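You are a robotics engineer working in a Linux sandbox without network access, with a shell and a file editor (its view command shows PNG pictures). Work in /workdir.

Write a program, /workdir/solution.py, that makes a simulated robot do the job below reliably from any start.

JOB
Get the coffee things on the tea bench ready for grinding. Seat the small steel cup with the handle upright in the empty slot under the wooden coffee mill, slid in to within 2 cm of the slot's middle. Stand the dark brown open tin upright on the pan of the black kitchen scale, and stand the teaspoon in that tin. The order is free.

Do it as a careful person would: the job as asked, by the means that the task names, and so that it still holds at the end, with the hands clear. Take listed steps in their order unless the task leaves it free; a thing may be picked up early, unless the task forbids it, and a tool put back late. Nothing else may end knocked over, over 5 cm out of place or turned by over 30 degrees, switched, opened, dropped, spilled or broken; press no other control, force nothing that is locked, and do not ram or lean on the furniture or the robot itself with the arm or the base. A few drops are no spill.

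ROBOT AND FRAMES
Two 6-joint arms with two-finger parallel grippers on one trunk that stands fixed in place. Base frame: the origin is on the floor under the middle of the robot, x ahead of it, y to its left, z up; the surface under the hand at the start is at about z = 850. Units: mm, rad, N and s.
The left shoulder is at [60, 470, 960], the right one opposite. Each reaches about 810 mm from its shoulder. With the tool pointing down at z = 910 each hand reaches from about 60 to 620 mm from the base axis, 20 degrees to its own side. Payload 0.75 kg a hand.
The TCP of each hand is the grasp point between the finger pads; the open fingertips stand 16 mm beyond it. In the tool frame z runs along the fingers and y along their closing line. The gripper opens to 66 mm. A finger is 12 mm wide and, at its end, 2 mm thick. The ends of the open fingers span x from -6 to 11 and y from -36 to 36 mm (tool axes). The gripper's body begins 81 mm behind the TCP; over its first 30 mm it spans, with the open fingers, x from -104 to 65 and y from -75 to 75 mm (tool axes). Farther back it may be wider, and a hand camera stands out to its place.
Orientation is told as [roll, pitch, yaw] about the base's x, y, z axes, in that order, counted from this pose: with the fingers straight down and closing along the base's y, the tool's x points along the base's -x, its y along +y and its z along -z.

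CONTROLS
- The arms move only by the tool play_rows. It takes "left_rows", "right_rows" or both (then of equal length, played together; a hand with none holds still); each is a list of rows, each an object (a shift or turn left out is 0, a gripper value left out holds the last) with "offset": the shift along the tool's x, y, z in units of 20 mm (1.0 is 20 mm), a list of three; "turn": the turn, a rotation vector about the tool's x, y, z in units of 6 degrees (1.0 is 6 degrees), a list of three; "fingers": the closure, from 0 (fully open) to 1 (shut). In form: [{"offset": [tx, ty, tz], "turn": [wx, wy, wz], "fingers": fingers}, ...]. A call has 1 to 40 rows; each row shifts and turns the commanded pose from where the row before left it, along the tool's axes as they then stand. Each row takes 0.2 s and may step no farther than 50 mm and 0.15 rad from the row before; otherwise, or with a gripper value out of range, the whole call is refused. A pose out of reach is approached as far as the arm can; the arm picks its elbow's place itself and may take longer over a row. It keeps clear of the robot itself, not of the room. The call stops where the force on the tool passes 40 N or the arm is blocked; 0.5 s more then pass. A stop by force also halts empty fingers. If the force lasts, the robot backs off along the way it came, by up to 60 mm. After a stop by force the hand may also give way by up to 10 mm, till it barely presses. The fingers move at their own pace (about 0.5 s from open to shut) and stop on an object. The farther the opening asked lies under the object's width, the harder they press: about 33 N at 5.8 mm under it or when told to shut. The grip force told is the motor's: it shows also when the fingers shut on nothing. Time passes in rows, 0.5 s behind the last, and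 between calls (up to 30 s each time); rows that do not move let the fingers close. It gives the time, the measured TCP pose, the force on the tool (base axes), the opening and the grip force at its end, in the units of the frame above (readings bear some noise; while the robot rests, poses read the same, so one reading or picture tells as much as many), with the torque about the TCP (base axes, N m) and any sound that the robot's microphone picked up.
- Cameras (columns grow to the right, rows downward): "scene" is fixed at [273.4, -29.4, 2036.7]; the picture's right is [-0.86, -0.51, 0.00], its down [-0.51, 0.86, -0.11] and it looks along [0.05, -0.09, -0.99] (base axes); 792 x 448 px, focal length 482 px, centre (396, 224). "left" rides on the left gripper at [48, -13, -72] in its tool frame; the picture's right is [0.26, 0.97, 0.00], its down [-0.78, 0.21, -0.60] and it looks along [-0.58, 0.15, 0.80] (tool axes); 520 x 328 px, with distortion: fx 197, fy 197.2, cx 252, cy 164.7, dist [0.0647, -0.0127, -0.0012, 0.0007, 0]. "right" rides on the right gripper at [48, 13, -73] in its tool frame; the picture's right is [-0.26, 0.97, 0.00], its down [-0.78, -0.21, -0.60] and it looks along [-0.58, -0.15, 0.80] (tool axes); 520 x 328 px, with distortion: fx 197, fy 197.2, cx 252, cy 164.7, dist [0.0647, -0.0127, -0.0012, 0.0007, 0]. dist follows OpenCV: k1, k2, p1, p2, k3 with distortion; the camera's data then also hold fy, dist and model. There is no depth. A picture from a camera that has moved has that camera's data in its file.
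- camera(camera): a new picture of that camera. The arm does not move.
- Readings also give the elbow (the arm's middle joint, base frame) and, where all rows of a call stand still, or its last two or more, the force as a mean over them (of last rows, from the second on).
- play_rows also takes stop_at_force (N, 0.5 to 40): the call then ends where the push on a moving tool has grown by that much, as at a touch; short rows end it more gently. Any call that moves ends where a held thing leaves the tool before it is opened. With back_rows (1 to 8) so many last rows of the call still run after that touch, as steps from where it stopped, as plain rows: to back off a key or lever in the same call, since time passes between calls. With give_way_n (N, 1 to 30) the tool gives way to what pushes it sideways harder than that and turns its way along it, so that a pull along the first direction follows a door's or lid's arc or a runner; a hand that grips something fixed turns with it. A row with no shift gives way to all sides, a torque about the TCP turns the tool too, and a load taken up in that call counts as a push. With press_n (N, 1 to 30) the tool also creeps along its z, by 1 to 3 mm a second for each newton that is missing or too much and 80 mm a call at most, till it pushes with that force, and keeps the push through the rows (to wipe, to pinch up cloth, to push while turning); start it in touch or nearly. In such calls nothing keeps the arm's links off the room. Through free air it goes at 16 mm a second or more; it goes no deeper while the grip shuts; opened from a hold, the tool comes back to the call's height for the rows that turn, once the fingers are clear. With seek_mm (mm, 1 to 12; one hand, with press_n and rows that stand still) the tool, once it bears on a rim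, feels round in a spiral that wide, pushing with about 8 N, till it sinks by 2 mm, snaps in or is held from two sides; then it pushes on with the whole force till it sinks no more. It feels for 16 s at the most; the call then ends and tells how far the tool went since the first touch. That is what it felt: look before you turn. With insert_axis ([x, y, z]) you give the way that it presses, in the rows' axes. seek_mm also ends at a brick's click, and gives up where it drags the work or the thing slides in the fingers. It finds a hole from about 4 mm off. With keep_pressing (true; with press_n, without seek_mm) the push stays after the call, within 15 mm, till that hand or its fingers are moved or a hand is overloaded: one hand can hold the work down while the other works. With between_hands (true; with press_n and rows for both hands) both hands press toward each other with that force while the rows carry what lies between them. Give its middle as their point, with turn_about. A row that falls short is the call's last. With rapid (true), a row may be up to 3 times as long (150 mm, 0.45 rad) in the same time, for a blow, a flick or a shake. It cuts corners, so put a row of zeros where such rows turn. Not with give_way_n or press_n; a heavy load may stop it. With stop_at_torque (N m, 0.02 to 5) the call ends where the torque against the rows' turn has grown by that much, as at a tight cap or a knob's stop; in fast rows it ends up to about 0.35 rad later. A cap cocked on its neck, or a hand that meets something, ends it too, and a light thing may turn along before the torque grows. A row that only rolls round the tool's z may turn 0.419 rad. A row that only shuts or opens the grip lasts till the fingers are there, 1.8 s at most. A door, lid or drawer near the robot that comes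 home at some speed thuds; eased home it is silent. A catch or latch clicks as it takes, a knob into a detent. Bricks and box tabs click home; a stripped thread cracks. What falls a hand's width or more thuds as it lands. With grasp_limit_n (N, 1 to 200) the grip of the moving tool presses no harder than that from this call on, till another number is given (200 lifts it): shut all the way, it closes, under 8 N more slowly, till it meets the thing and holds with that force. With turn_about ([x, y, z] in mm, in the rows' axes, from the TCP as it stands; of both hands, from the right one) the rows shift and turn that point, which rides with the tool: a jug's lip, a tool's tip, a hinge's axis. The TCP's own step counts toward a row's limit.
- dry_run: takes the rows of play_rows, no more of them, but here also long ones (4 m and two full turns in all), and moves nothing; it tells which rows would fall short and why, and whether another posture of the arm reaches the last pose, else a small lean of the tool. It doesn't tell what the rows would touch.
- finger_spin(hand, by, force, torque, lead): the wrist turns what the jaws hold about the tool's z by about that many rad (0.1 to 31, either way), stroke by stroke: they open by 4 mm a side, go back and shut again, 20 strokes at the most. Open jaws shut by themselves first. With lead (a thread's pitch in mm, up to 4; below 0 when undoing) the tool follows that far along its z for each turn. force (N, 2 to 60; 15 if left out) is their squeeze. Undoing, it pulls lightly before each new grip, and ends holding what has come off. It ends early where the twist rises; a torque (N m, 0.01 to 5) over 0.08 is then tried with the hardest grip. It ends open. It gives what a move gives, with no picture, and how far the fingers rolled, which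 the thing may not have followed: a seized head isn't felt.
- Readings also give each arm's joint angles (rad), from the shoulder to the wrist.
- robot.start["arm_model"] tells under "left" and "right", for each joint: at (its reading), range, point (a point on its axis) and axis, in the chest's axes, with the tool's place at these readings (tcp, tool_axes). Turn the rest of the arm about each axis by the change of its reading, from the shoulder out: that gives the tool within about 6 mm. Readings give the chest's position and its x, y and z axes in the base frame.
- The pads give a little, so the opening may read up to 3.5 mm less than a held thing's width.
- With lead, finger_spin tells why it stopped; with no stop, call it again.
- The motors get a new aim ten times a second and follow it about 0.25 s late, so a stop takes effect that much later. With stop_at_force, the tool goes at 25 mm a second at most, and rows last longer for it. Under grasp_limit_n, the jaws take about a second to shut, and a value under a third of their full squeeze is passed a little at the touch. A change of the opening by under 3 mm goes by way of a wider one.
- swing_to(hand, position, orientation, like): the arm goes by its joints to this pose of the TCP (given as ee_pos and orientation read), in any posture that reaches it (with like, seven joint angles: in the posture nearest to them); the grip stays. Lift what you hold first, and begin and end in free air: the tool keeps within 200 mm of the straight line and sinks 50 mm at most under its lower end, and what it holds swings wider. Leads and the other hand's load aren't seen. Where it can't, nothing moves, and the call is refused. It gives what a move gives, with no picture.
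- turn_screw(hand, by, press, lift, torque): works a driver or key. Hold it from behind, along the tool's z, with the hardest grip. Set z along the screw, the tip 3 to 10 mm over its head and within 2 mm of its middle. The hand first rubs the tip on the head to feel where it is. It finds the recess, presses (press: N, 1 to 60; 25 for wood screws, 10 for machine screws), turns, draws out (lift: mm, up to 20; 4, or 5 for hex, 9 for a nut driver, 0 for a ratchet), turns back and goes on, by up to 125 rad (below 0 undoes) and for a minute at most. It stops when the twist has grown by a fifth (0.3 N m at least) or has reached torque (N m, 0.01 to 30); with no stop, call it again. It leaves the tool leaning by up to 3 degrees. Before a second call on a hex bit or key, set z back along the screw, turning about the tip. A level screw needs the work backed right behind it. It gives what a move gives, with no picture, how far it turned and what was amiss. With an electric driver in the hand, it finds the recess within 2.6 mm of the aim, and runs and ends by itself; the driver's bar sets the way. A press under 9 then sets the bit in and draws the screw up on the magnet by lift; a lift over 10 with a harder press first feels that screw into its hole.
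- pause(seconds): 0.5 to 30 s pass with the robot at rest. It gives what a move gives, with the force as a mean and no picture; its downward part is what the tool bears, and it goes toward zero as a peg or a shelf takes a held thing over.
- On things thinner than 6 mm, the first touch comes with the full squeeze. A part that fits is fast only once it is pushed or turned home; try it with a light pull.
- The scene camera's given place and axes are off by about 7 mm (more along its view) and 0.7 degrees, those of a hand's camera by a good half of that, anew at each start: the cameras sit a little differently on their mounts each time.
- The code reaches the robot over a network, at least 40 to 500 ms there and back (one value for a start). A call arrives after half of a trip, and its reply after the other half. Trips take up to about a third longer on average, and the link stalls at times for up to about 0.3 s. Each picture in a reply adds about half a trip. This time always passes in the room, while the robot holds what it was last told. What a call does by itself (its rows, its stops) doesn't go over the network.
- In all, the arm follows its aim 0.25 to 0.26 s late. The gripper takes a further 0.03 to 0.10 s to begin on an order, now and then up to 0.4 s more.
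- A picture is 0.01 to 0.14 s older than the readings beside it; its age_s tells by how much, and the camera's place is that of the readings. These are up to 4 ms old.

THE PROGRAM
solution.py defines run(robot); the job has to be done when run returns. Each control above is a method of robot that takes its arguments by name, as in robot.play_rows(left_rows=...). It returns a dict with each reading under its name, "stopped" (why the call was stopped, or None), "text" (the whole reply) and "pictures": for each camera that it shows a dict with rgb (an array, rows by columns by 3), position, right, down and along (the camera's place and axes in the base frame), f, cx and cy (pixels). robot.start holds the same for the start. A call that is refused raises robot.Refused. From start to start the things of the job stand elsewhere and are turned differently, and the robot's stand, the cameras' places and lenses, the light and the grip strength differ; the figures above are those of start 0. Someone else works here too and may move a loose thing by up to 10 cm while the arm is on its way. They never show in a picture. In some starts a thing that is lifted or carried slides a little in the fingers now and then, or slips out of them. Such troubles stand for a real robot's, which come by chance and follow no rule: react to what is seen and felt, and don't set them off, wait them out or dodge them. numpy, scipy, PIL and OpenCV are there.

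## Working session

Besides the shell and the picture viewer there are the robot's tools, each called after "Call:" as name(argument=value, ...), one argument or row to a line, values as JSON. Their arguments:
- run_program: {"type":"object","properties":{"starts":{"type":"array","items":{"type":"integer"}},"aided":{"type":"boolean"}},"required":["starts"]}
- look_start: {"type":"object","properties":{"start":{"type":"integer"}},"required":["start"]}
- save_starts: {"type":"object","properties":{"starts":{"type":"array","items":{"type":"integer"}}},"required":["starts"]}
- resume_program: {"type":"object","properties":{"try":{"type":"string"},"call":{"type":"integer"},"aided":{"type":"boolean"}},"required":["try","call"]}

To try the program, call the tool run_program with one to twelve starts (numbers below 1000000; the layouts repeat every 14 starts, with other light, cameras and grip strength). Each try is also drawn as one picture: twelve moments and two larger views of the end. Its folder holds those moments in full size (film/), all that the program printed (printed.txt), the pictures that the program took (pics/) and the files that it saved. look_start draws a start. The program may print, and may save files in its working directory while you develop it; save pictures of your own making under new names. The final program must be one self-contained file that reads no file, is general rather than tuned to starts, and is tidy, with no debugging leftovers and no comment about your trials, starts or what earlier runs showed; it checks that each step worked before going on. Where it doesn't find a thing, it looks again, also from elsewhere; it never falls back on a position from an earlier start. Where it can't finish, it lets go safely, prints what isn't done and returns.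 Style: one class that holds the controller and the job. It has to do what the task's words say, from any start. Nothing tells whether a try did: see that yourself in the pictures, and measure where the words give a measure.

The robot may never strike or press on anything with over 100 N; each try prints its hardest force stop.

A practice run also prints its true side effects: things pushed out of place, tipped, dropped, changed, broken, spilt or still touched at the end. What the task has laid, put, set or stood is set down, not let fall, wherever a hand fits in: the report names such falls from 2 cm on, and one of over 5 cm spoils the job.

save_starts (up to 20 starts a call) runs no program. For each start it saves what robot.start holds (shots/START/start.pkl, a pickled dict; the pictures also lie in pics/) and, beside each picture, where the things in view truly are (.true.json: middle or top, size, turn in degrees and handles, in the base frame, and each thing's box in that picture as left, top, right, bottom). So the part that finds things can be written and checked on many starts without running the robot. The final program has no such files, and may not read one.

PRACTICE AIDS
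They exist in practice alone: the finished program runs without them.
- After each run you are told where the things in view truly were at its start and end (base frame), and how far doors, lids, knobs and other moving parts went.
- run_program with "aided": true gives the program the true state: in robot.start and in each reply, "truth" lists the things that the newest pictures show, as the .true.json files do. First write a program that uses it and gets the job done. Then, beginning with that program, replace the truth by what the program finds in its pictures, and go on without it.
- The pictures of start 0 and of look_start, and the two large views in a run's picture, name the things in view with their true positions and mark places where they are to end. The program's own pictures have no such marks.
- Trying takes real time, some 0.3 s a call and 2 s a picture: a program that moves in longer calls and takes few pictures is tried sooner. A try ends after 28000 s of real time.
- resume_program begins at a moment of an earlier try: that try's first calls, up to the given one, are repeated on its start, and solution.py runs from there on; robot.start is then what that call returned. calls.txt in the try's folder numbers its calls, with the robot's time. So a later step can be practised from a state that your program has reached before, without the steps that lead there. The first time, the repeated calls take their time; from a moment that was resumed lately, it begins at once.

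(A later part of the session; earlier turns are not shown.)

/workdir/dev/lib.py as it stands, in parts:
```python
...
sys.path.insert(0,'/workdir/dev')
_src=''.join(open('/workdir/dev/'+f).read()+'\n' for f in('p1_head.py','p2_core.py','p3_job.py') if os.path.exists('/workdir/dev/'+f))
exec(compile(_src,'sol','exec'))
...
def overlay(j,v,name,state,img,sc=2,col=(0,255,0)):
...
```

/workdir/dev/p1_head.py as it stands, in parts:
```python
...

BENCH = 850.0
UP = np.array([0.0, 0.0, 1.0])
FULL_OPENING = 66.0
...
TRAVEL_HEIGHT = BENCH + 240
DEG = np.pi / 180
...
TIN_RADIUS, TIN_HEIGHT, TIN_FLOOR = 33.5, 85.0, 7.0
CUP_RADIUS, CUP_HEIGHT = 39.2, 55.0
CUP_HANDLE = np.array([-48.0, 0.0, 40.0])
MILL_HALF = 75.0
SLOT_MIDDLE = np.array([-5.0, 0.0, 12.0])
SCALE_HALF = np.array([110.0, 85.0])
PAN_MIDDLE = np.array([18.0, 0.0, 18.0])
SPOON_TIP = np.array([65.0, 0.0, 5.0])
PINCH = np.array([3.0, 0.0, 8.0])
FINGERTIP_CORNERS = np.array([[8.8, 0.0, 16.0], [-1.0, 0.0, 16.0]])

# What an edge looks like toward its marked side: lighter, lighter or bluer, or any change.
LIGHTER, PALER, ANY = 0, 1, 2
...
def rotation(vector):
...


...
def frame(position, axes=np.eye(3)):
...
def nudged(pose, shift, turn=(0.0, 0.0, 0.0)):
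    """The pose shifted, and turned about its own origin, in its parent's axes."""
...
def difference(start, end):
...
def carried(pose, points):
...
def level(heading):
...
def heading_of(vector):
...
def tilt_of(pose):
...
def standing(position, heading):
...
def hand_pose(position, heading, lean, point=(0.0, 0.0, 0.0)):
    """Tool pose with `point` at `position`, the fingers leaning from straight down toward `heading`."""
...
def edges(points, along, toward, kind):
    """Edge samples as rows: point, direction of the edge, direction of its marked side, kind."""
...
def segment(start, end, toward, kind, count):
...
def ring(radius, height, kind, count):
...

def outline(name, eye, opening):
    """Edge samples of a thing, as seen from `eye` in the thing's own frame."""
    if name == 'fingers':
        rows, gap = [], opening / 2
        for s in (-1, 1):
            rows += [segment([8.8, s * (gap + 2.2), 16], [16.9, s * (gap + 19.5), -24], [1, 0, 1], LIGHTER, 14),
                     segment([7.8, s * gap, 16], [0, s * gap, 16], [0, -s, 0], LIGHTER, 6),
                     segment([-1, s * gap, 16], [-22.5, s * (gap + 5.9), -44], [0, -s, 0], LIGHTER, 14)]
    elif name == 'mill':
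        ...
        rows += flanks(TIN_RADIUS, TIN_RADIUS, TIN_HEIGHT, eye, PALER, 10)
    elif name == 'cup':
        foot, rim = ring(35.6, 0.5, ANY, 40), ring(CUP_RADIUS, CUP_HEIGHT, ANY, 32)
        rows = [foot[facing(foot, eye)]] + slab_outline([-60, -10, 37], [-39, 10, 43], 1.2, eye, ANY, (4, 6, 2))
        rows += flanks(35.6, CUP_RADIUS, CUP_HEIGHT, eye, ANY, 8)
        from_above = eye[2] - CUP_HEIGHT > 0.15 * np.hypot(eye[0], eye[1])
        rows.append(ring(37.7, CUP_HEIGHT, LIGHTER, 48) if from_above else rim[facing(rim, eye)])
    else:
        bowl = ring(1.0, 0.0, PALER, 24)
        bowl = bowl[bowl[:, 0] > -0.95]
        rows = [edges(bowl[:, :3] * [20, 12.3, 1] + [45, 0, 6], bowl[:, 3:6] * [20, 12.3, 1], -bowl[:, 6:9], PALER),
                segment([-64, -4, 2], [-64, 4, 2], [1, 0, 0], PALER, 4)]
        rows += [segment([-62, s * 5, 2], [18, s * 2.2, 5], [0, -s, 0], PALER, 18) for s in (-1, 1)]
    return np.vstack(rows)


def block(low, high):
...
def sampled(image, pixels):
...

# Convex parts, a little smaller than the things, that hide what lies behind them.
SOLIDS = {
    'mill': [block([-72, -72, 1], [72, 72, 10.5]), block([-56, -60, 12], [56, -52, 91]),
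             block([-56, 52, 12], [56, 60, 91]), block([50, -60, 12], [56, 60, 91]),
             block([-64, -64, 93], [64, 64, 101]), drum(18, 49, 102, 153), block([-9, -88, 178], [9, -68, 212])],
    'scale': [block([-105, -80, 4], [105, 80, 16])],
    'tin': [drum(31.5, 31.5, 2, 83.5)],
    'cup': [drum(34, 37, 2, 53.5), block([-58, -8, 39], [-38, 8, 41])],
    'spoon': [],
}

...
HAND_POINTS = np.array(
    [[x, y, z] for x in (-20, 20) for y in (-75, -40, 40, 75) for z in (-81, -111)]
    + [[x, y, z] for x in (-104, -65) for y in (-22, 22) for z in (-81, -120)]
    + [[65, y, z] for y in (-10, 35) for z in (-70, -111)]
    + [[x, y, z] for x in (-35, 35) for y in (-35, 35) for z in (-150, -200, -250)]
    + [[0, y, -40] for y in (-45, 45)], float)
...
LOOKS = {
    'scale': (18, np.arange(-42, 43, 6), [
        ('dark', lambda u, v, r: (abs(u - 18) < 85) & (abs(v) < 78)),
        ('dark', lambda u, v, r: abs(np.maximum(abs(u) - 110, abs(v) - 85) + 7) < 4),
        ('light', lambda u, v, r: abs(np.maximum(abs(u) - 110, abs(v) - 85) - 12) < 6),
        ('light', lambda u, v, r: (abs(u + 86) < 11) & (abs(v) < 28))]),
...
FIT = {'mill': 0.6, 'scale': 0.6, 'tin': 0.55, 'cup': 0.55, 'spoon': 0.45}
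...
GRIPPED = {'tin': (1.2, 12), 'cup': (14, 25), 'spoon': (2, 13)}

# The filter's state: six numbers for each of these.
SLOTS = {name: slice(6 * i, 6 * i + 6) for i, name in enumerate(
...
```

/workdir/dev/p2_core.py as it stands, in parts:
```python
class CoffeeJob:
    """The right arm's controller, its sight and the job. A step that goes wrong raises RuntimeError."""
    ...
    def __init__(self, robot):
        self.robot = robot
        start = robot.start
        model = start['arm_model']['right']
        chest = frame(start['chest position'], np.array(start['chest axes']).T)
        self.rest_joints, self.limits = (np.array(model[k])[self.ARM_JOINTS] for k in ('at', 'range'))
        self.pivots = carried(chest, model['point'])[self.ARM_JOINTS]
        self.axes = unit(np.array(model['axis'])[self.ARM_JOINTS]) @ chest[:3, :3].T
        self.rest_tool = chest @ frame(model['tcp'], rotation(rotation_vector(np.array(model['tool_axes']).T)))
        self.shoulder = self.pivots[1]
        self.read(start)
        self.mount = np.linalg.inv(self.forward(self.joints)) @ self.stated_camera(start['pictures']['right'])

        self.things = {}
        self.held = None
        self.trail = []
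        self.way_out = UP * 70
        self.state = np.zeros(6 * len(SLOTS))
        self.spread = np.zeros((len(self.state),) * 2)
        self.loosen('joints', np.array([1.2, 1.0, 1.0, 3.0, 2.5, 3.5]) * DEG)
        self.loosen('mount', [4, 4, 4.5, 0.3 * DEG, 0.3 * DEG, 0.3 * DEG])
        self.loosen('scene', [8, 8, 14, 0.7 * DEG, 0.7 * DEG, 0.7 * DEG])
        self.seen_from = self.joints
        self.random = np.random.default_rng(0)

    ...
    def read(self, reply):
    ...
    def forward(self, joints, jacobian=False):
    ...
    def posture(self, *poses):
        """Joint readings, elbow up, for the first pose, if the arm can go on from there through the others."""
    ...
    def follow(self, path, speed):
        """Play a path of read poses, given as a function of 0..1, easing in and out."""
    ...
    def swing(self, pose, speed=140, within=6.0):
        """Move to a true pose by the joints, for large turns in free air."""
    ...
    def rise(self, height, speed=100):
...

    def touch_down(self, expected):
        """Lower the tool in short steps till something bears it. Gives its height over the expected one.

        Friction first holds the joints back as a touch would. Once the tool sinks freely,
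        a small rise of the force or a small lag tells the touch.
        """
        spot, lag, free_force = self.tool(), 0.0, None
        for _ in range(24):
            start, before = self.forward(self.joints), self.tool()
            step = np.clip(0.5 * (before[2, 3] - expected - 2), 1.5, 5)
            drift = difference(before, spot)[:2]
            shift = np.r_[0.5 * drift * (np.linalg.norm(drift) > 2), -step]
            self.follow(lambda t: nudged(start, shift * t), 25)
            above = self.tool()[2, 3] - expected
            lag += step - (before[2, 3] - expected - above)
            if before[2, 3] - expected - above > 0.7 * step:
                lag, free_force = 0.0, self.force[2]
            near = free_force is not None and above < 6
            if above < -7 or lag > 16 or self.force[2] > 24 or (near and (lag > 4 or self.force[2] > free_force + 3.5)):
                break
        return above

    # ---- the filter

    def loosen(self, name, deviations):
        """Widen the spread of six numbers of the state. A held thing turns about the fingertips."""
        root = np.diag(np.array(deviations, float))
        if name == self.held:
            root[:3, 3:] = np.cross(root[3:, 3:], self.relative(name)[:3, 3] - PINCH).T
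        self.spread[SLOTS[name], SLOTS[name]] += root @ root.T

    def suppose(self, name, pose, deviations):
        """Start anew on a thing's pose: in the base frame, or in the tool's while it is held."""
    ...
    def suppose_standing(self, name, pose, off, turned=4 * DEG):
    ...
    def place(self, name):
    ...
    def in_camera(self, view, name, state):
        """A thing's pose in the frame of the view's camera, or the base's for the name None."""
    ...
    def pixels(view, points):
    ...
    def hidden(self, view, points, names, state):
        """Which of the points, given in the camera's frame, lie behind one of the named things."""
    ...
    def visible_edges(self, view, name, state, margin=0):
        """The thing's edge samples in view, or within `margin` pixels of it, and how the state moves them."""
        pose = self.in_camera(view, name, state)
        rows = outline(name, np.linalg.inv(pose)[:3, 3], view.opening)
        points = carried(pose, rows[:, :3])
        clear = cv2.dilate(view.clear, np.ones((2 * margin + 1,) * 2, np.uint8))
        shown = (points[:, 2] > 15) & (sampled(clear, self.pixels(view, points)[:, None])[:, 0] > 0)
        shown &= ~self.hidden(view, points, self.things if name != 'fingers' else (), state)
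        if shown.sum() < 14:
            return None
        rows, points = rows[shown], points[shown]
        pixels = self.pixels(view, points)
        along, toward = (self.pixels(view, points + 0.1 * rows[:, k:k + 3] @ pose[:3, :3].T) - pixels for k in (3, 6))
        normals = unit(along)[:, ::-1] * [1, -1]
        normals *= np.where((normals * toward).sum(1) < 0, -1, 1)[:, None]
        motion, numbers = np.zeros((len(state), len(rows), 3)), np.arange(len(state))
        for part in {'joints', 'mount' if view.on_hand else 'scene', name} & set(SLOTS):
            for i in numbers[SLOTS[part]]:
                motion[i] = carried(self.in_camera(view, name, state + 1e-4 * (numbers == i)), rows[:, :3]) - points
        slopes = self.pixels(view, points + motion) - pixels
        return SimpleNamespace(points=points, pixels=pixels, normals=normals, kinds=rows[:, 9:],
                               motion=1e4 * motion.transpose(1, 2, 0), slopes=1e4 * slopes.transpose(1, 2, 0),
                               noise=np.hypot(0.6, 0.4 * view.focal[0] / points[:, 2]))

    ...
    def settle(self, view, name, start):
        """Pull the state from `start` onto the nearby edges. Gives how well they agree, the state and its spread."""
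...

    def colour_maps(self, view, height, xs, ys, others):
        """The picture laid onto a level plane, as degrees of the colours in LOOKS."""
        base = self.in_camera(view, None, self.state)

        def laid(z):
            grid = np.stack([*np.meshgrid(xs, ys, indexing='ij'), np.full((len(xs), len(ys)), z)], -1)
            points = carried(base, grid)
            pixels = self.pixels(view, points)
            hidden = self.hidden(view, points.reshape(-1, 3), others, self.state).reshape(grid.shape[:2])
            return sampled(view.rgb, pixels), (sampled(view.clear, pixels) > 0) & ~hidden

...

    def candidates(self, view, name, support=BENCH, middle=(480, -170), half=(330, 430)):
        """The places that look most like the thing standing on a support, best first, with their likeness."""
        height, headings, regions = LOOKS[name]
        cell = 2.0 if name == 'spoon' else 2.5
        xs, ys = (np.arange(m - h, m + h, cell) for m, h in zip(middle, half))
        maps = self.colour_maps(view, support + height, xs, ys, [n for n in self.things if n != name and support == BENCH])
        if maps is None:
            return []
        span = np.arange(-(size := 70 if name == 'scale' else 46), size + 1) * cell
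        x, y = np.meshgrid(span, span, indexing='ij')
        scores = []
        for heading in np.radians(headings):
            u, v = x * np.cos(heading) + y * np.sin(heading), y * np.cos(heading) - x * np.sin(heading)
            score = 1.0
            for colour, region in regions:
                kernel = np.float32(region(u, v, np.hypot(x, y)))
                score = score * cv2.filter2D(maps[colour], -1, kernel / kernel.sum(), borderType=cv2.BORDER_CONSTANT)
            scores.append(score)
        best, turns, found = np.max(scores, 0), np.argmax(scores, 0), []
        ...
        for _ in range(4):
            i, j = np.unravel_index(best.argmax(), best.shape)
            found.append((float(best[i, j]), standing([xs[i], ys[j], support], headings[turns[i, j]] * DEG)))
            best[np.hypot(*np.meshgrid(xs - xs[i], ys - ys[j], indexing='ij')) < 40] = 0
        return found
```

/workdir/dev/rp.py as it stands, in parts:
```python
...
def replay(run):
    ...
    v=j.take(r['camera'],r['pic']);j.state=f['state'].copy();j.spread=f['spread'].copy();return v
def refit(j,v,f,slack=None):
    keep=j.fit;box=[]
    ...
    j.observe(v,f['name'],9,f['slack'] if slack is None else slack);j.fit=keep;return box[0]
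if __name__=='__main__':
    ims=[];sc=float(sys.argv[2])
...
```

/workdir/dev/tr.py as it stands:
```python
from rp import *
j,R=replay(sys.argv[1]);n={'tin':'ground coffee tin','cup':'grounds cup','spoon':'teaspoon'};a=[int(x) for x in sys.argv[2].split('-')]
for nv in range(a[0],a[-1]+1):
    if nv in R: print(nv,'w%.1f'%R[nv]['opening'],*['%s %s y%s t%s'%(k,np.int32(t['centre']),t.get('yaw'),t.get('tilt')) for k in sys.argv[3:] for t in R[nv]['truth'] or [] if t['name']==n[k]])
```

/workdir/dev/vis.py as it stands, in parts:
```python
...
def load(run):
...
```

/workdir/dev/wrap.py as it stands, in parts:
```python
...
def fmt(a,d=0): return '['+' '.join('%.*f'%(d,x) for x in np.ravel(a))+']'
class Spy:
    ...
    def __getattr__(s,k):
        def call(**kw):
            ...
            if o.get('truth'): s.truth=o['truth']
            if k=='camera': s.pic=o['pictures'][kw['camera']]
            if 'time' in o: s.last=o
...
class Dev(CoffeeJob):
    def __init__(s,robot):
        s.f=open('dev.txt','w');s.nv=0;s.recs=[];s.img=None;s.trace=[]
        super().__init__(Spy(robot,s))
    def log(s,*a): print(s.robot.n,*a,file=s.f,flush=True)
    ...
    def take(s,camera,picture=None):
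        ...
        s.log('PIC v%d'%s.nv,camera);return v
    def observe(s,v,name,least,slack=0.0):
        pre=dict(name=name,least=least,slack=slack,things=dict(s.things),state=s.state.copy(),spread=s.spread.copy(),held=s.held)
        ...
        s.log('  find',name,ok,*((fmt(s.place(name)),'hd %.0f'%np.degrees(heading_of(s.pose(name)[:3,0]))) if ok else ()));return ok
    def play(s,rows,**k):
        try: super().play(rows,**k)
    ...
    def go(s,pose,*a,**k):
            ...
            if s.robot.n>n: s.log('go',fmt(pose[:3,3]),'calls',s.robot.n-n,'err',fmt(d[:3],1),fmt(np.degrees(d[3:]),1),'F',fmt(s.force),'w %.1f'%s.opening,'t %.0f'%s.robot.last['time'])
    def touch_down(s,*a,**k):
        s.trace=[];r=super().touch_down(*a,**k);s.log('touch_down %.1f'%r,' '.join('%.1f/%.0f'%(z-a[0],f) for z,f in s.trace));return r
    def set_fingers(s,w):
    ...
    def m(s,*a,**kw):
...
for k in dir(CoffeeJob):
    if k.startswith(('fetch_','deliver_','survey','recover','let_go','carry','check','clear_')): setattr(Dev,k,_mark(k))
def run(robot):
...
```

```bash
cd /workdir/dev; export OMP_NUM_THREADS=1 OPENBLAS_NUM_THREADS=1; for r in 010_start7 010_start9 004_start7 004_start9; do echo $r; python3 tr.py $r 1-20 cup | awk '{k=$4$5$6$7; if(k!=p) print; p=k}' | head -5; grep -n -E '==|PIC' ../runs/$r/dev.txt | awk '{printf "%s ",$3}' | cut -c1-260; echo; done; cat ../runs/010_start7/printed.txt | head -20 | cut -c1-250
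```

```text
010_start7
1 w66.1 cup [418 -63 878] y-90.0 t0
13 w45.8 cup [ 340 -102  878] y-89.0 t0
v1 survey v2 fetch_tin v3 v4 v5 v6 deliver_tin v7 carry v8 let_go v9 fetch_cup v10 v11 v12 v13 recover let_go survey v14 fetch_cup v15 v16 v17 v18 v19 v20 deliver_cup v21 carry v22 v23 v24 v25 v26 let_go v27 fetch_spoon v28 v29 v30 v31 v32 deliver_spoon v33 v3

010_start9
1 w66.0 cup [321 -44 878] y-90.0 t0
13 w46.0 cup [345 -99 878] y-92.0 t0
17 w19.1 cup [346 -99 901] y-95.0 t1
18 w19.1 cup [321  69 887] y-91.0 t12
19 w19.1 cup [359  70 897] y-90.0 t1
v1 survey v2 fetch_tin v3 v4 v5 v6 deliver_tin v7 carry v8 let_go v9 fetch_cup v10 v11 v12 v13 v14 v15 v16 deliver_cup v17 carry v18 v19 v20 v21 v22 let_go v23 fetch_spoon v24 v25 v26 v27 recover let_go survey v28 fetch_spoon v29 v30 v31 v32 deliver_spoon v33 

004_start7

004_start9

Trouble with the cup: the cup is not where it was.
Trouble with the spoon: the tin is not where it was.
Trouble with the spoon: a move was stopped (stopped in row 1 (right hand): the force on the tool passed its limit at 40 N (the readings are from after
Traceback (most recent call last):
  File "sol", line 459, in place
  File "sol", line 456, in pose
  File "sol", line 453, in relative
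KeyError: 'tin'Traceback (most recent call last):
  File "/workdir/dev/tr.py", line 2, in <module>
    j,R=replay(sys.argv[1]);n={'tin':'ground coffee tin','cup':'grounds cup','spoon':'teaspoon'};a=[int(x) for x in sys.argv[2].split('-')]
        ~~~~~~^^^^^^^^^^^^^
  File "/workdir/dev/rp.py", line 3, in replay
    R=pickle.load(open(glob.glob('/workdir/runs/%s/recs.pkl'%run)[0],'rb'))
                       ~~~~~~~~~~~~~~~~~~~~~~~~~~~~~~~~~~~~~~~~~~^^^
IndexError: list index out of range
grep: ../runs/004_start7/dev.txt: No such file or directory
Traceback (most recent call last):
  File "/workdir/dev/tr.py", line 2, in <module>
    j,R=replay(sys.argv[1]);n={'tin':'ground coffee tin','cup':'grounds cup','spoon':'teaspoon'};a=[int(x) for x in sys.argv[2].split('-')]
        ~~~~~~^^^^^^^^^^^^^
  File "/workdir/dev/rp.py", line 3, in replay
    R=pickle.load(open(glob.glob('/workdir/runs/%s/recs.pkl'%run)[0],'rb'))
                       ~~~~~~~~~~~~~~~~~~~~~~~~~~~~~~~~~~~~~~~~~~^^^
IndexError: list index out of range
grep: ../runs/004_start9/dev.txt: No such file or directory
```

```bash
cd /workdir/dev; mkdir -p old; cp p1_head.py p2_core.py p3_job.py old/
python3 - <<'E'
import re
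p=open('p1_head.py').read()
p=p.replace("FINGERTIP_CORNERS = np.array([[8.8, 0.0, 16.0], [-1.0, 0.0, 16.0]])\n","FINGERTIP = np.array([-1.0, 0.0, 16.0])\nIN_SIGHT = np.array([-50.0, -20.0, 240.0])\n")
p=p.replace("PINCH = np.array([3.0, 0.0, 8.0])","\n# Points in the tool frame: between the pads, the fingertips' far corner, and one that the camera sees well.\nPINCH = np.array([3.0, 0.0, 8.0])")
p=p.replace("MILL_HALF = 75.0","MILL_HALF = np.array([75.0, 75.0])")
p=p.replace("def outline(name, eye, opening):","def outline(name, eye, opening, held):")
p=p.replace("""        bowl = ring(1.0, 0.0, PALER, 24)
        bowl = bowl[bowl[:, 0] > -0.95]
        rows = [edges(bowl[:, :3] * [20, 12.3, 1] + [45, 0, 6], bowl[:, 3:6] * [20, 12.3, 1], -bowl[:, 6:9], PALER),
                segment([-64, -4, 2], [-64, 4, 2], [1, 0, 0], PALER, 4)]
        rows += [segment([-62, s * 5, 2], [18, s * 2.2, 5], [0, -s, 0], PALER, 18) for s in (-1, 1)]
""","""        kind = ANY if held else PALER
        bowl = ring(1.0, 0.0, kind, 24)
        bowl = bowl[bowl[:, 0] > -0.95]
        rows = [edges(bowl[:, :3] * [20, 12.3, 1] + [45, 0, 6], bowl[:, 3:6] * [20, 12.3, 1], -bowl[:, 6:9], kind),
                segment([-64, -4, 2], [-64, 4, 2], [1, 0, 0], kind, 4)]
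        rows += [segment([-62, s * 5, 2], [18, s * 2.2, 5], [0, -s, 0], kind, 18) for s in (-1, 1)]
""")
p=p.replace("    'spoon': [],\n","    'spoon': [block([-65, -5, 0], [25, 5, 5]), block([25, -12, 1], [65, 12, 7])],\n")
p=p.replace("# Convex parts, a little smaller than the things, that hide what lies behind them.","# The things as convex parts, which hide what lies behind them and have to be kept clear of.")
p=p.replace("""# The filter's state""","""# How freely a held thing slides along the tool's axes (mm) and turns about them (degrees).
PLAY = {'tin': (0.5, 0.2, 0.5, 0.5, 1, 0.5), 'cup': (0.5, 0.2, 0.5, 0.5, 1, 0.5),
        'spoon': (0.5, 0.05, 0.3, 0.1, 1, 0.1)}

# The filter's state""")
open('p1_head.py','w').write(p)

p=open('p2_core.py').read()
p=p.replace("rows = outline(name, np.linalg.inv(pose)[:3, 3], view.opening)","rows = outline(name, np.linalg.inv(pose)[:3, 3], view.opening, name == self.held)")
p=p.replace("""        shown &= ~self.hidden(view, points, self.things if name != 'fingers' else (), state)
""","""        if name != 'fingers':
            shown &= ~self.hidden(view, points, [n for n in self.things if not n == name == 'spoon'], state)
""")
a=p.index("    def observe(");b=p.index("    def colour_maps(")
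p=p[:a]+'''    def observe(self, view, name, least, *slacks):
        """Take in what the view shows of a thing, if its outline fits well enough within one of the slacks."""
        before, best = self.spread, (least, self.state, self.spread)
        freedom = np.array(PLAY[name] if name == self.held else (1, 1, 0, 0, 0, 1)) * [1, 1, 1, DEG, DEG, DEG]
        for slack in slacks or [0]:
            self.spread = before.copy()
            if slack:
                self.loosen(name, freedom * slack)
            quality, state, spread = self.fit(view, name)
            best = max(best, (quality - 0.003 * slack, state, spread), key=lambda fit: fit[0])
            if quality > 0.7:
                break
        _, self.state, self.spread = best
        return best[0] > least

'''+p[b:]
p=p.replace("def candidates(self, view, name, support=BENCH, middle=(480, -170), half=(330, 430)):","def candidates(self, view, name):")
p=p.replace("look most like the thing standing on a support, best first","look most like the thing standing on the bench, best first")
p=p.replace("        xs, ys = (np.arange(m - h, m + h, cell) for m, h in zip(middle, half))\n        maps = self.colour_maps(view, support + height, xs, ys, [n for n in self.things if n != name and support == BENCH])",
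 "        xs, ys = np.arange(150, 810, cell), np.arange(-600, 260, cell)\n        maps = self.colour_maps(view, BENCH + height, xs, ys)")
p=p.replace("def colour_maps(self, view, height, xs, ys, others):","def colour_maps(self, view, height, xs, ys):").replace("points.reshape(-1, 3), others, self.state)","points.reshape(-1, 3), self.things, self.state)")
p=p.replace("standing([xs[i], ys[j], support]","standing([xs[i], ys[j], BENCH]")
a=p.index("    def touch_down(");b=p.index("    # ---- the filter")
p=p[:a]+'''    def touch_down(self, expected):
        """Lower the tool in short steps till something bears it, about at the expected height, and ease off.

        Friction first holds the joints back as a touch would. Once the tool sinks freely,
        a small rise of the force or a small lag tells the touch.
        """
        spot, lag, free_force = self.tool(), 0.0, None
        for _ in range(28):
            start, before = self.forward(self.joints), self.tool()
            step = np.clip(0.5 * (before[2, 3] - expected - 2), 1.5, 5)
            drift = difference(before, spot)[:2]
            shift = np.r_[0.5 * drift * (np.linalg.norm(drift) > 2), -step]
            self.follow(lambda t: nudged(start, shift * t), 25)
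            above = self.tool()[2, 3] - expected
            lag += step - (before[2, 3] - expected - above)
            if before[2, 3] - expected - above > 0.7 * step:
                lag, free_force = 0.0, self.force[2]
            near = free_force is not None and above < 6
            if above < -12 or lag > 16 or self.force[2] > 24 or (near and (lag > 4 or self.force[2] > free_force + 3.5)):
                break
        start = self.forward(self.joints)
        self.follow(lambda t: nudged(start, UP * min(lag, 4) * t), 25)

'''+p[b:]
p=p.replace("        self.things = {}\n        self.held = None\n","        self.things = {}\n        self.done = set()\n        self.held = None\n")
p=p.replace("self.way_out = UP * 70","self.way_out = [70 * UP]")
open('p2_core.py','w').write(p)
E
cat > p3_job.py <<'E'
    # ---- finding the things

    def find(self, view, name):
        """Search the view for a thing on the bench, by its colours and then by its outline."""
        fits = []
        for likeness, pose in self.candidates(view, name):
            if likeness > (0.03 if name == 'spoon' else 0.2):
                self.suppose_standing(name, pose, 4)
                quality, state, _ = self.fit(view, name)
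                del self.things[name]
                if quality > (0.4 if name == 'spoon' else 0.5):
                    fits.append((likeness * quality ** 2, pose, state))
        if fits:
            _, pose, state = max(fits, key=lambda fit: fit[0])
            self.suppose_standing(name, pose, 60)
            _, self.state, self.spread = self.settle(view, name, state)

    def lookouts(self):
        """Cameras to search with, and poses that keep the hand out of their way or carry them over the bench."""
        yield 'scene', hand_pose(np.array([280.0, -490.0, 1120.0]), -15 * DEG, 0)
        yield 'scene', hand_pose(np.array([130.0, -200.0, 1120.0]), 70 * DEG, 0)
        for spot in ([380, -330, BENCH], [380, -110, BENCH], [560, -200, BENCH], [480, -440, BENCH], [300, 60, BENCH]):
            poses = [hand_pose(np.array(spot), self.bearing(spot), lean * DEG, IN_SIGHT) for lean in (-15, 5, 25)]
            yield 'right', next((pose for pose in poses if self.posture(pose) is not None), poses[-1])

    def survey(self, *needed):
        """Search from one lookout after another till the places of the needed things are known."""
        for camera, pose in self.lookouts():
            if all(name in self.things for name in needed):
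                break
            self.travel(pose)
            view = self.take(camera)
            for name in LOOKS:
                if name not in self.things and name not in self.done:
                    self.find(view, name)
        for name in needed:
            if name not in self.things:
                raise RuntimeError(f'the {name} is nowhere to be seen')

    def raised(self, name):
        """Whether a thing is known to stand on the scale or in the mill."""
        return name in ('tin', 'cup') and name in self.things and self.place(name)[2] > BENCH + 6

    def look(self, name, *others):
        """Find a thing anew in a hand picture, near where it was. Gives how far off it was."""
        view = self.take('right')
        before = np.linalg.inv(self.tool()) @ self.pose(name)
        if not self.observe(view, name, FIT[name], 2.5, 10):
            if name != self.held and not self.raised(name):
                del self.things[name]
            raise RuntimeError(f'the {name} is not where it was')
        for other in others:
            if other in self.things:
                self.observe(view, other, 0.62, 2)
        return np.linalg.norm(difference(before, np.linalg.inv(self.tool()) @ self.pose(name))[:3])

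    def inspect(self, name, base, pose):
        """Look from a pose at a thing and at what it stands on. Gives the view, or None if the thing is gone."""
        self.set_fingers(FULL_OPENING)
        self.travel(pose)
        view = self.take('right')
        if base in self.things:
            self.observe(view, base, FIT[base], 2.5, 10)
        if self.observe(view, name, FIT[name], 2.5, 10, 25):
            return view
        del self.things[name]
        self.done.discard(name)
        return None

    # ---- steps that all things share

    def bearing(self, position):
        return heading_of(position - self.shoulder)

    def gaps(self, points, names):
        """About how far each of the points lies from the named things."""
        gaps = [np.full(points.shape[:-1], 99.0)]
        for name in names:
            local = carried(np.linalg.inv(self.pose(name)), points)
            gaps += [(local @ solid[:, :3].T + solid[:, 3]).max(-1) for solid in SOLIDS[name]]
        return np.min(gaps, 0)

    def within(self, name, position):
        """A position in a thing's own frame."""
        return carried(np.linalg.inv(self.pose(name)), position)

    def travel(self, pose):
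        """Go to a pose, unless it is close by, by way of the height at which nothing is in the way."""
        gap = difference(self.tool(), pose)
        if np.linalg.norm(gap[:3]) > 45 or np.linalg.norm(gap[3:]) > 20 * DEG:
            self.rise(TRAVEL_HEIGHT)
            lift = next((up for up in np.linspace(max(0, TRAVEL_HEIGHT - pose[2, 3]), 0, 6)
                         if self.posture(nudged(pose, UP * up), pose) is not None), 0)
            self.swing(nudged(pose, UP * lift), within=12)
        self.go(pose, within=8)

    def approach(self, name, grips, stops, *others):
        """Close in on the first free one of the poses `grips()`, by stops (back, up, less lean) with a look at each."""
        def way(choice):
            pose = grips()[choice]
            return [nudged(pose, up * UP - back * np.cross(pose[:3, 1], UP), lean * pose[:3, 1])
                    for back, up, lean in stops]

        def free(poses):
            points = np.array([carried(pose, HAND_POINTS) for pose in poses])
            return self.gaps(points, self.things).min() > 6 and self.posture(*poses) is not None

        choice = next((c for c in range(len(grips())) if free(way(c))), None)
        if choice is None:
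            raise RuntimeError(f'the hand cannot get at the {name}')
        self.travel(way(choice)[0])
        self.look(name, *others)
        for number in range(1, len(stops)):
            for _ in range(3):
                if not free(way(choice)[number:]):
                    raise RuntimeError(f'the way to the {name} is no longer free')
                self.go(way(choice)[number], 60, 3)
                if self.look(name, *others) < 7:
                    break
            else:
                raise RuntimeError(f'the {name} does not stay in place')
        return grips()[choice]

    def take_hold(self, name, pinched):
        """Shut the fingers on a point of the thing. They draw it into their middle and square it."""
        tool, pose = self.tool(), self.pose(name)
        point = carried(pose, pinched)
        if name != 'tin':
            askew = np.arcsin(pose[:3, 0] @ tool[:3, 1]) * np.sign(pose[:3, 1] @ tool[:3, 1])
            pose = standing(pose[:3, 3], heading_of(pose[:3, 0]) - askew)
            pose = nudged(pose, point - carried(pose, pinched))
        relative = np.linalg.inv(tool) @ pose
        self.set_fingers(0)
        self.play([{}, {}])
        if not GRIPPED[name][0] < self.opening < GRIPPED[name][1]:
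            raise RuntimeError(f'the fingers missed the {name}')
        self.held, self.trail = name, [tool]
        self.suppose(name, nudged(relative, [0, -carried(relative, pinched)[1], 0]), np.zeros(6))
        self.loosen(name, [2, 0.7, 2, 2 * DEG, 2 * DEG, (1.5 if name == 'spoon' else 3) * DEG])

    def holding(self, position, heading):
        """The tool pose, with this heading, that holds the thing upright at a position."""
        tool = np.linalg.inv(self.relative(self.held))
        if tilt_of(tool) < 106 * DEG:
            raise RuntimeError(f'the {self.held} has turned too far in the fingers')
        return standing(position, heading + np.pi / 2 - heading_of(tool[:3, 1])) @ tool

    def carry(self, goal, radius):
        """Take the held thing, level, to where the tool pose `goal` has it, around whatever is in the way."""
        start, relative = self.tool(), self.relative(self.held)
        shape = np.vstack([HAND_POINTS, carried(relative, ring(radius, -8, 0, 12)[:, :3])])
        way = difference(start, goal)
        others = [name for name in self.things if name not in (self.held, 'scale', 'spoon')]
        parts = np.linspace(0, 1, 10)[:, None]

        def cost(corner):
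            total = 0.0
            for a, b in ((np.zeros(6), corner), (corner, way)):
                points = np.array([carried(nudged(start, d[:3], d[3:]), shape) for d in a + parts * (b - a)])
                shortfall = (22 - self.gaps(points, others).min(1)).clip(0)
                total += np.linalg.norm((b - a)[:3]) * (1 + np.mean(shortfall ** 2) / 40)
            return total

        corners = [np.r_[x, y, way[2:] / 2] for x in np.linspace(min(0, way[0]), max(0, way[0]) + 60, 7)
                   for y in np.linspace(min(0, way[1]) - 80, max(0, way[1]) + 80, 9)]
        corner = min([way / 2] + corners, key=cost)
        for stop in (corner, way):
            self.go(nudged(start, stop[:3], stop[3:]), 70, 6)

    def support(self, position):
        """The height of the surface under a position."""
        for name, half, top in (('scale', SCALE_HALF, PAN_MIDDLE), ('mill', MILL_HALF, SLOT_MIDDLE)):
            if name in self.things and all(abs(self.within(name, position)[:2]) < half):
                return BENCH + top[2]
        return BENCH

    def let_go(self):
        """Open the fingers, leaving what they hold where it stands, and draw the hand away."""
        if self.held:
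            name, pose = self.held, self.pose(self.held)
            self.held = None
            foot = [*pose[:2, 3], self.support(pose[:3, 3])]
            self.suppose_standing(name, standing(foot, heading_of(pose[:3, 0])), 3)
        self.set_fingers(max(self.opening, 36))
        while self.way_out:
            self.go(nudged(self.tool(), self.way_out.pop(0)), 60, 10, tries=2)
        self.way_out = [70 * UP]

    def put_back(self):
        """Take the thing back the way it came and set it down, if it is still in the fingers."""
        self.play([{}, {}])
        if self.opening > GRIPPED[self.held][0]:
            self.trail = self.trail[:-1] or self.trail
            while len(self.trail) > 1:
                *earlier, pose = self.trail
                (self.go if np.linalg.norm(difference(self.tool(), pose)[3:]) < 1 else self.swing)(pose, 70)
                self.trail, self.way_out = earlier, [70 * UP]
            first = self.trail[0]
            self.go(nudged(first, 12 * UP), 50)
            self.touch_down(first[2, 3])

    def recover(self, name):
        """Get the hand empty and clear after a step went wrong. The thing will be looked for anew."""
        for attempt in range(4):
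            try:
                if self.held and attempt < 3:
                    self.put_back()
                self.let_go()
                break
            except RuntimeError as trouble:
                print(f'While getting clear, {trouble}.')
        if not self.raised(name):
            self.things.pop(name, None)

    # ---- the tin

    def view_of_tin(self):
        tin = self.place('tin')
        return hand_pose(tin + 215 * UP - 125 * level(self.bearing(tin)), self.bearing(tin), 22 * DEG)

    def tin_is_done(self):
        self.survey('scale')
        return (self.raised('tin') and self.inspect('tin', 'scale', self.view_of_tin())
                and abs(self.within('scale', self.place('tin')) - PAN_MIDDLE).max() < 30)

    def fetch_tin(self):
        def rim_point():
            tin = self.place('tin')
            return tin + 33 * level(self.bearing(tin) - np.pi / 2) + UP * (TIN_HEIGHT - 10)

        def grips():
            return [hand_pose(rim_point(), self.bearing(self.place('tin')) + turn * DEG, lean * DEG, [2, 0, 4])
                    for turn in (0, 12, -12) for lean in (30, 15, 42)]

        self.survey('scale', 'tin')
        self.set_fingers(FULL_OPENING)
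        self.travel(self.view_of_tin())
        self.look('tin', 'scale')
        self.set_fingers(40)
        self.approach('tin', grips, [(80, 70, 0), (28, 45, 0), (0, 0, 0)], 'scale')
        self.take_hold('tin', self.within('tin', rim_point()))

    def deliver_tin(self):
        def over_pan(up):
            pan = carried(self.pose('scale'), PAN_MIDDLE + [-3, 0, up])
            return self.holding(pan, self.bearing(pan))

        tin = self.place('tin')
        self.go(self.holding([*tin[:2], BENCH + PAN_MIDDLE[2] + 18], self.bearing(tin)), 50)
        self.look('tin', 'scale')
        self.carry(over_pan(18), TIN_RADIUS)
        self.look('tin', 'scale')
        self.go(over_pan(12), 50, 6)
        self.touch_down(over_pan(0)[2, 3])
        self.way_out = [55 * UP - 20 * level(self.bearing(self.place('tin')))]
        self.let_go()

    # ---- the cup

    def view_of_slot(self, back=150, up=70):
        mill = self.pose('mill')
        return hand_pose(carried(mill, [-back, 0, up]), heading_of(mill[:3, 0]), 58 * DEG)

    def cup_is_done(self):
        self.survey('mill')
        return (self.raised('cup') and self.inspect('cup', 'mill', self.view_of_slot())
                and np.linalg.norm(self.within('mill', self.place('cup')) - SLOT_MIDDLE) < 12)

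    def fetch_cup(self):
        def grips():
            cup = self.pose('cup')
            return [hand_pose(carried(cup, CUP_HANDLE), heading_of(cup[:3, 0]) + turn * DEG, 58 * DEG, PINCH)
                    for turn in (0, 7, -7, 14, -14)]

        self.survey('mill', 'cup')
        self.set_fingers(FULL_OPENING)
        # The mill is measured first, from where the hand will stand with the cup, which then hides most of it.
        self.travel(self.view_of_slot(170, 110))
        self.look('mill')
        self.go(self.view_of_slot())
        self.look('mill')
        self.set_fingers(46)
        self.approach('cup', grips, [(60, 80, 22 * DEG), (40, 35, 0), (16, 12, 0), (0, 0, 0)])
        self.take_hold('cup', CUP_HANDLE)

    def deliver_cup(self):
        def in_line(back, up):
            mill = self.pose('mill')
            return self.holding(carried(mill, SLOT_MIDDLE + [-back, 0, up]), heading_of(mill[:3, 0]))

        cup = self.pose('cup')
        self.go(self.holding([*cup[:2, 3], BENCH + 22], heading_of(cup[:3, 0])), 50)
        self.look('cup')
        self.carry(in_line(128, 10), CUP_RADIUS)
        self.way_out = [15 * UP - 70 * self.pose('mill')[:3, 0]]
        for back, up in ((90, 10), (62, 10), (32, 9), (0, 7)):
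            self.look('cup', 'mill')
            self.go(in_line(back, up), 40, 3)
        self.look('cup', 'mill')
        self.touch_down(in_line(0, 0)[2, 3])
        self.let_go()

    # ---- the spoon

    def spoon_is_done(self):
        """Whether something light shows in the tin's black opening."""
        self.survey('tin')
        view = 'spoon' not in self.things and self.inspect('tin', 'scale', self.view_of_tin())
        if not view:
            return False
        grid = np.mgrid[-27:28, -27:28, TIN_HEIGHT:TIN_HEIGHT + 1].reshape(3, -1).T
        points = carried(self.in_camera(view, 'tin', self.state), grid[np.hypot(*grid.T[:2]) < 27])
        light = sampled(view.rgb.mean(2), self.pixels(view, points)[:, None]) / np.percentile(view.rgb, 90)
        self.streak = np.percentile(light, [50, 90, 95, 98, 99.5])
        return np.percentile(light, 98) > np.median(light) + 0.12

    def fetch_spoon(self):
        pinched = np.array([-36.0, 0.0, 0.0])

        def grips():
            spoon = self.pose('spoon')
            return [hand_pose(carried(spoon, pinched), heading_of(-spoon[:3, 0]) + turn * DEG, lean * DEG, FINGERTIP)
                    for turn in (0, 8, -8, 16, -16) for lean in (-12, -22)]

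        self.survey('tin', 'spoon')
        self.set_fingers(34)
        grip = self.approach('spoon', grips, [(80, 110, 0), (50, 60, 0), (15, 35, 0), (0, 14, 0)])
        self.touch_down(grip[2, 3])
        self.take_hold('spoon', pinched)

    def deliver_spoon(self):
        def over_tin(back, up, pitch=100):
            """The tool pose that has the spoon's tip, pointing down, at this place."""
            tin = self.place('tin')
            axes = rotation(UP * self.bearing(tin)) @ rotation([0, pitch * DEG, 0]) @ rotation([np.pi, 0, 0])
            tip = tin - back * level(self.bearing(tin)) + UP * up
            return frame(tip - axes @ SPOON_TIP, axes) @ np.linalg.inv(self.relative('spoon'))

        self.go(nudged(self.tool(), UP * 30), 50, 8)
        self.observe(self.take('right'), 'spoon', FIT['spoon'], 2.5, 10)
        self.travel(over_tin(180, 85, 120))
        self.look('tin', 'scale', 'spoon')
        self.go(over_tin(75, TIN_HEIGHT + 40), within=8)
        self.go(over_tin(-3, TIN_HEIGHT + 35), 60, 3)
        self.way_out = [45 * UP, -70 * level(self.bearing(self.place('tin')))]
        self.go(over_tin(-2, TIN_HEIGHT - 20), 50, 3)
        self.go(over_tin(4, TIN_FLOOR + 16), 50, 3)
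        self.touch_down(over_tin(4, TIN_FLOOR)[2, 3])
        self.let_go()
        del self.things['spoon']

    # ---- the job

    def see_to(self, name, is_done, fetch, deliver):
        """Bring a thing to its place and see that it is there, in several attempts if need be."""
        for attempts_left in range(ATTEMPTS, -1, -1):
            try:
                if is_done():
                    self.done.add(name)
                    return
                self.done.discard(name)
                if attempts_left:
                    fetch()
                    deliver()
            except RuntimeError as trouble:
                print(f'With the {name}, {trouble}.')
                self.done.discard(name)
                self.recover(name)

    def run(self):
        steps = [('tin', self.tin_is_done, self.fetch_tin, self.deliver_tin),
                 ('cup', self.cup_is_done, self.fetch_cup, self.deliver_cup),
                 ('spoon', self.spoon_is_done, self.fetch_spoon, self.deliver_spoon)]
        self.take('right', self.robot.start['pictures']['right'])
        # The second round makes sure that everything still holds.
        for step in steps + steps:
            self.see_to(*step)
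        try:
            self.travel(next(self.lookouts())[1])
        except RuntimeError as trouble:
            print(f'While drawing back, {trouble}.')
        undone = [goal for name, goal in GOALS.items() if name not in self.done]
        print('Not done: ' + '; '.join(undone) + '.' if undone else 'The coffee things are ready.')


def run(robot):
    CoffeeJob(robot).run()
E
python3 - <<'E'
p=open('/workdir/dev/p1_head.py').read()
p=p.replace("BENCH = 850.0\n","GOALS = {'tin': 'the tin on the scale', 'cup': 'the cup in the mill', 'spoon': 'the spoon in the tin'}\nATTEMPTS = 4\n\nBENCH = 850.0\n")
open('/workdir/dev/p1_head.py','w').write(p)
p=open('/workdir/dev/wrap.py').read()
a=p.index("    def observe(");b=p.index("    def play(")
p=p[:a]+'''    def observe(s,v,name,least,*slacks):
        pre=dict(name=name,least=least,slacks=slacks,things=dict(s.things),state=s.state.copy(),spread=s.spread.copy(),held=s.held)
        s.fits=[];ok=super().observe(v,name,least,*slacks);q,state=max(s.fits,key=lambda f:f[0])
        if ok: state=s.state.copy();q=[f[0] for f in s.fits if np.array_equal(f[1],state)][0]
        if name!='fingers':
            s.recs[-1]['fits'].append(dict(pre,q=q,post=state.copy(),ok=ok))
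            overlay(s,v,name,state,s.img,s.sc,(0,255,0) if ok else (255,0,0));s.line+=1
            cv2.putText(s.img,'%s %.2f'%(name,q),(3,14+14*s.line),0,0.45,(255,255,0))
            P=s.pose(name);a=s.in_camera(v,name,pre['state']);b=s.in_camera(v,name,state)
            if q>0 or len(slacks)>1: s.log('  see',name,'held' if name==s.held else '','q %.2f'%q,'OK' if ok else 'no','slack',slacks[len(s.fits)-1],'moved %.1f'%np.linalg.norm(a[:3,3]-b[:3,3]),'at',fmt(P[:3,3]),'hd %.0f tilt %.1f'%(np.degrees(heading_of(P[:3,0])),np.degrees(tilt_of(P))),'dq',fmt(np.degrees(s.state[:6]),1),fmt([f[0] for f in s.fits],2))
        return ok
    def fit(s,v,name):
        r=super().fit(v,name);s.fits.append((r[0],r[1].copy()));return r
    def candidates(s,v,name):
        s.cands=super().candidates(v,name);return s.cands
    def find(s,v,name):
        s.recs[-1].setdefault('finds',[]).append(dict(name=name,things=dict(s.things),state=s.state.copy(),spread=s.spread.copy(),held=s.held))
        s.fits=[];super().find(v,name);ok=name in s.things
        if ok: overlay(s,v,name,s.state,s.img,s.sc)
        s.log('  find',name,ok,*((fmt(s.place(name)),'hd %.0f'%np.degrees(heading_of(s.pose(name)[:3,0]))) if ok else ()),'like',fmt([c[0] for c in s.cands],2),'q',fmt([f[0] for f in s.fits],2))
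    def spoon_is_done(s):
        s.streak=None;r=super().spoon_is_done()
        if s.streak is not None: s.log('streak',bool(r),fmt(s.streak,2))
        return r
'''+p[b:]
p=p.replace("s.trace=[];r=super().touch_down(*a,**k);s.log('touch_down %.1f'%r,","s.trace=[];super().touch_down(*a,**k);s.log('touch_down',")
p=p.replace("('fetch_','deliver_','survey','recover','let_go','carry','check','clear_')","('fetch_','deliver_','recover','let_go','carry','inspect','put_back','see_to')")
p=p.replace("s.trace=[]\n        super","s.trace=[];s.fits=[]\n        super")
open('/workdir/dev/wrap.py','w').write(p)
p=open('/workdir/dev/rp.py').read()
a=p.index("def refit");b=p.index("if __name__")
p=p[:a]+'''def refit(j,v,f,slacks=None):
    keep=j.fit;box=[]
    j.fit=lambda *a:(box.append(keep(*a)),box[-1])[1]
    j.observe(v,f['name'],9,*(slacks or f.get('slacks') or [f['slack']]));j.fit=keep;return max(box,key=lambda b:b[0])
'''+p[b:]
open('/workdir/dev/rp.py','w').write(p)
p=open('/workdir/dev/rep.py').read()
p=p.replace("""m=re.search(r'touch_down (\\S+) .* (\\S+)$',l)
        if m: o.append('td'+m[2])""","""m=re.search(r'touch_down .*?(\\S+) (\\S+)$',l)
        if m: o.append('td'+m[1]+'>'+m[2])
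        if 'streak' in l and not any('streak' in x for x in o[-1:]): o.append(l[l.index('streak'):])""")
open('/workdir/dev/rep.py','w').write(p)
E
export OMP_NUM_THREADS=1 OPENBLAS_NUM_THREADS=1; python3 - <<'E'
import sys;sys.path.insert(0,'/workdir/dev')
from lib import *
st=pickle.load(open('/workdir/shots/0/start.pkl','rb'));j=CoffeeJob(SimpleNamespace(start=st))
for c,p in j.lookouts(): print(c,p[:3,3],np.degrees(tilt_of(p)),j.posture(p))
for x in (615,665):
  j.suppose_standing('tin',standing([x+18,-320,868],0),1);print(j.posture(j.view_of_tin()))
  rel=np.linalg.inv(hand_pose(np.array([-36.,0,0]),np.pi,-12*DEG,FINGERTIP))
  for back,up,pitch in((180,85,120),(75,125,100),(-3,120,100),(4,7,100)):
    tin=j.place('tin');axes = rotation(UP * j.bearing(tin)) @ rotation([0, pitch * DEG, 0]) @ rotation([np.pi, 0, 0])
    P=frame(tin - back * level(j.bearing(tin)) + UP * up - axes @ SPOON_TIP, axes) @ np.linalg.inv(rel);print(P[:3,3],180-np.degrees(tilt_of(P)),j.posture(P))
print(j.limits)
E
```

```text
scene [ 280. -490. 1120.] 180.0 [-0.09 -0.44  1.8   0.    1.78  0.17]
scene [ 130. -200. 1120.] 180.0 [ 1.32 -0.25  1.64  0.    1.75  0.09]
right [ 384.65 -306.14 1094.76] 165.00000000000003 [0.46 0.2  1.21 0.01 1.99 0.05]
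right [ 318.06 -149.58 1084.73] 175.0 [ 0.9   0.12  1.34 -0.    1.6   0.05]
right [ 488.26 -216.   1084.73] 175.0 [ 0.54  0.49  0.79 -0.    1.78  0.04]
right [ 408.03 -425.07 1084.73] 175.0 [ 0.13 -0.08  1.59 -0.01  1.55  0.06]
right [ 252.61    3.82 1084.73] 175.0 [ 1.19  0.57  0.64 -0.    1.84  0.04]
[ 0.26  0.11  1.4  -0.    1.24 -0.  ]
[ 499.76 -354.86 1047.93] 48.00000000000003 [ 0.26 -0.14  1.99 -0.    0.45 -0.  ]
[ 567.46 -337.15 1096.66] 68.0 [ 0.26 -0.02  1.9  -0.    0.08  0.  ]
[ 642.92 -317.4  1091.66] 68.0 [ 0.26  0.23  1.58 -0.    0.14 -0.  ]
[ 636.15 -319.18  978.66] 68.0 [ 0.26  0.36  1.8   0.   -0.2  -0.  ]
[ 0.24  0.29  1.15 -0.    1.32 -0.  ]
[ 549.09 -352.22 1047.93] 48.00000000000003 [ 0.24  0.02  1.81 -0.    0.47 -0.  ]
[ 617.13 -335.85 1096.66] 68.0 [ 0.24  0.13  1.7  -0.    0.12 -0.  ]
[ 692.97 -317.6  1091.66] 68.0 [ 0.24  0.39  1.34 -0.    0.22 -0.  ]
[ 686.16 -319.24  978.66] 68.0 [ 0.24  0.49  1.57  0.   -0.11 -0.  ]
[[-3.05  3.05]
 [-1.82  1.22]
 [ 0.03  3.11]
 [-3.05  3.05]
 [-1.83  2.2 ]
 [-3.05  3.05]]
```

```bash
cd /workdir/dev; export OMP_NUM_THREADS=1 OPENBLAS_NUM_THREADS=1; python3 - <<'E'
from rp import *
for run in ('010_start11','010_start4','010_start9'):
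    j,R=replay(run);print(j.pivots[:2])
    for nv in sorted(R)[-4:]: print(nv,R[nv]['joints'])
E
python3 - <<'E'
p=open('/workdir/dev/p3_job.py').read()
a=p.index("        def over_tin(");b=p.index("        self.go(nudged(self.tool(), UP * 30), 50, 8)")
p=p[:a]+'''        def over_tin(back, up, tilt=10):
            """The tool pose that has the spoon's tip, pointing down and a little back, at this place."""
            tin, spoon = self.place('tin'), self.relative('spoon')
            lean = np.arctan2(spoon[0, 0], spoon[2, 0]) - tilt * DEG
            tip = tin - back * level(self.bearing(tin)) + UP * up
            return hand_pose(tip, self.bearing(tin), lean, carried(spoon, SPOON_TIP))

'''+p[b:]
p=p.replace("over_tin(180, 85, 120)","over_tin(180, 85, 30)")
open('/workdir/dev/p3_job.py','w').write(p)
E
sed -i 's/self.shoulder = self.pivots\[1\]/self.shoulder = self.pivots[0]/' p2_core.py
```

```text
[[  59.81 -470.11  912.1 ]
 [  59.81 -470.11  960.1 ]]
38 [ 0.24 -0.04  2.09  0.12 -0.04 -0.17]
39 [ 0.24  0.32  1.46  0.01  0.21 -0.05]
40 [ 0.25  0.02  2.14  0.04 -0.14 -0.15]
41 [-0.09 -0.48  1.84  0.01  1.74  0.11]
[[  60.01 -470.21  911.9 ]
 [  60.01 -470.21  960.  ]]
38 [ 0.26 -0.16  2.21 -1.81  0.06  1.8 ]
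39 [ 0.26  0.35  1.43 -0.06  0.29 -0.03]
40 [ 0.32  0.11  1.8  -0.25  0.57  0.07]
41 [-0.1  -0.47  1.81  0.07  1.78  0.06]
[[  60.  -470.   911.9]
 [  60.  -470.   959.9]]
35 [ 0.25 -0.08  2.12 -0.07 -0.04  0.02]
36 [ 0.25  0.33  1.44 -0.02  0.24 -0.03]
37 [ 0.19  0.04  2.21  2.64  0.37 -2.81]
38 [-0.07 -0.46  1.82  0.01  1.76  0.16]
```

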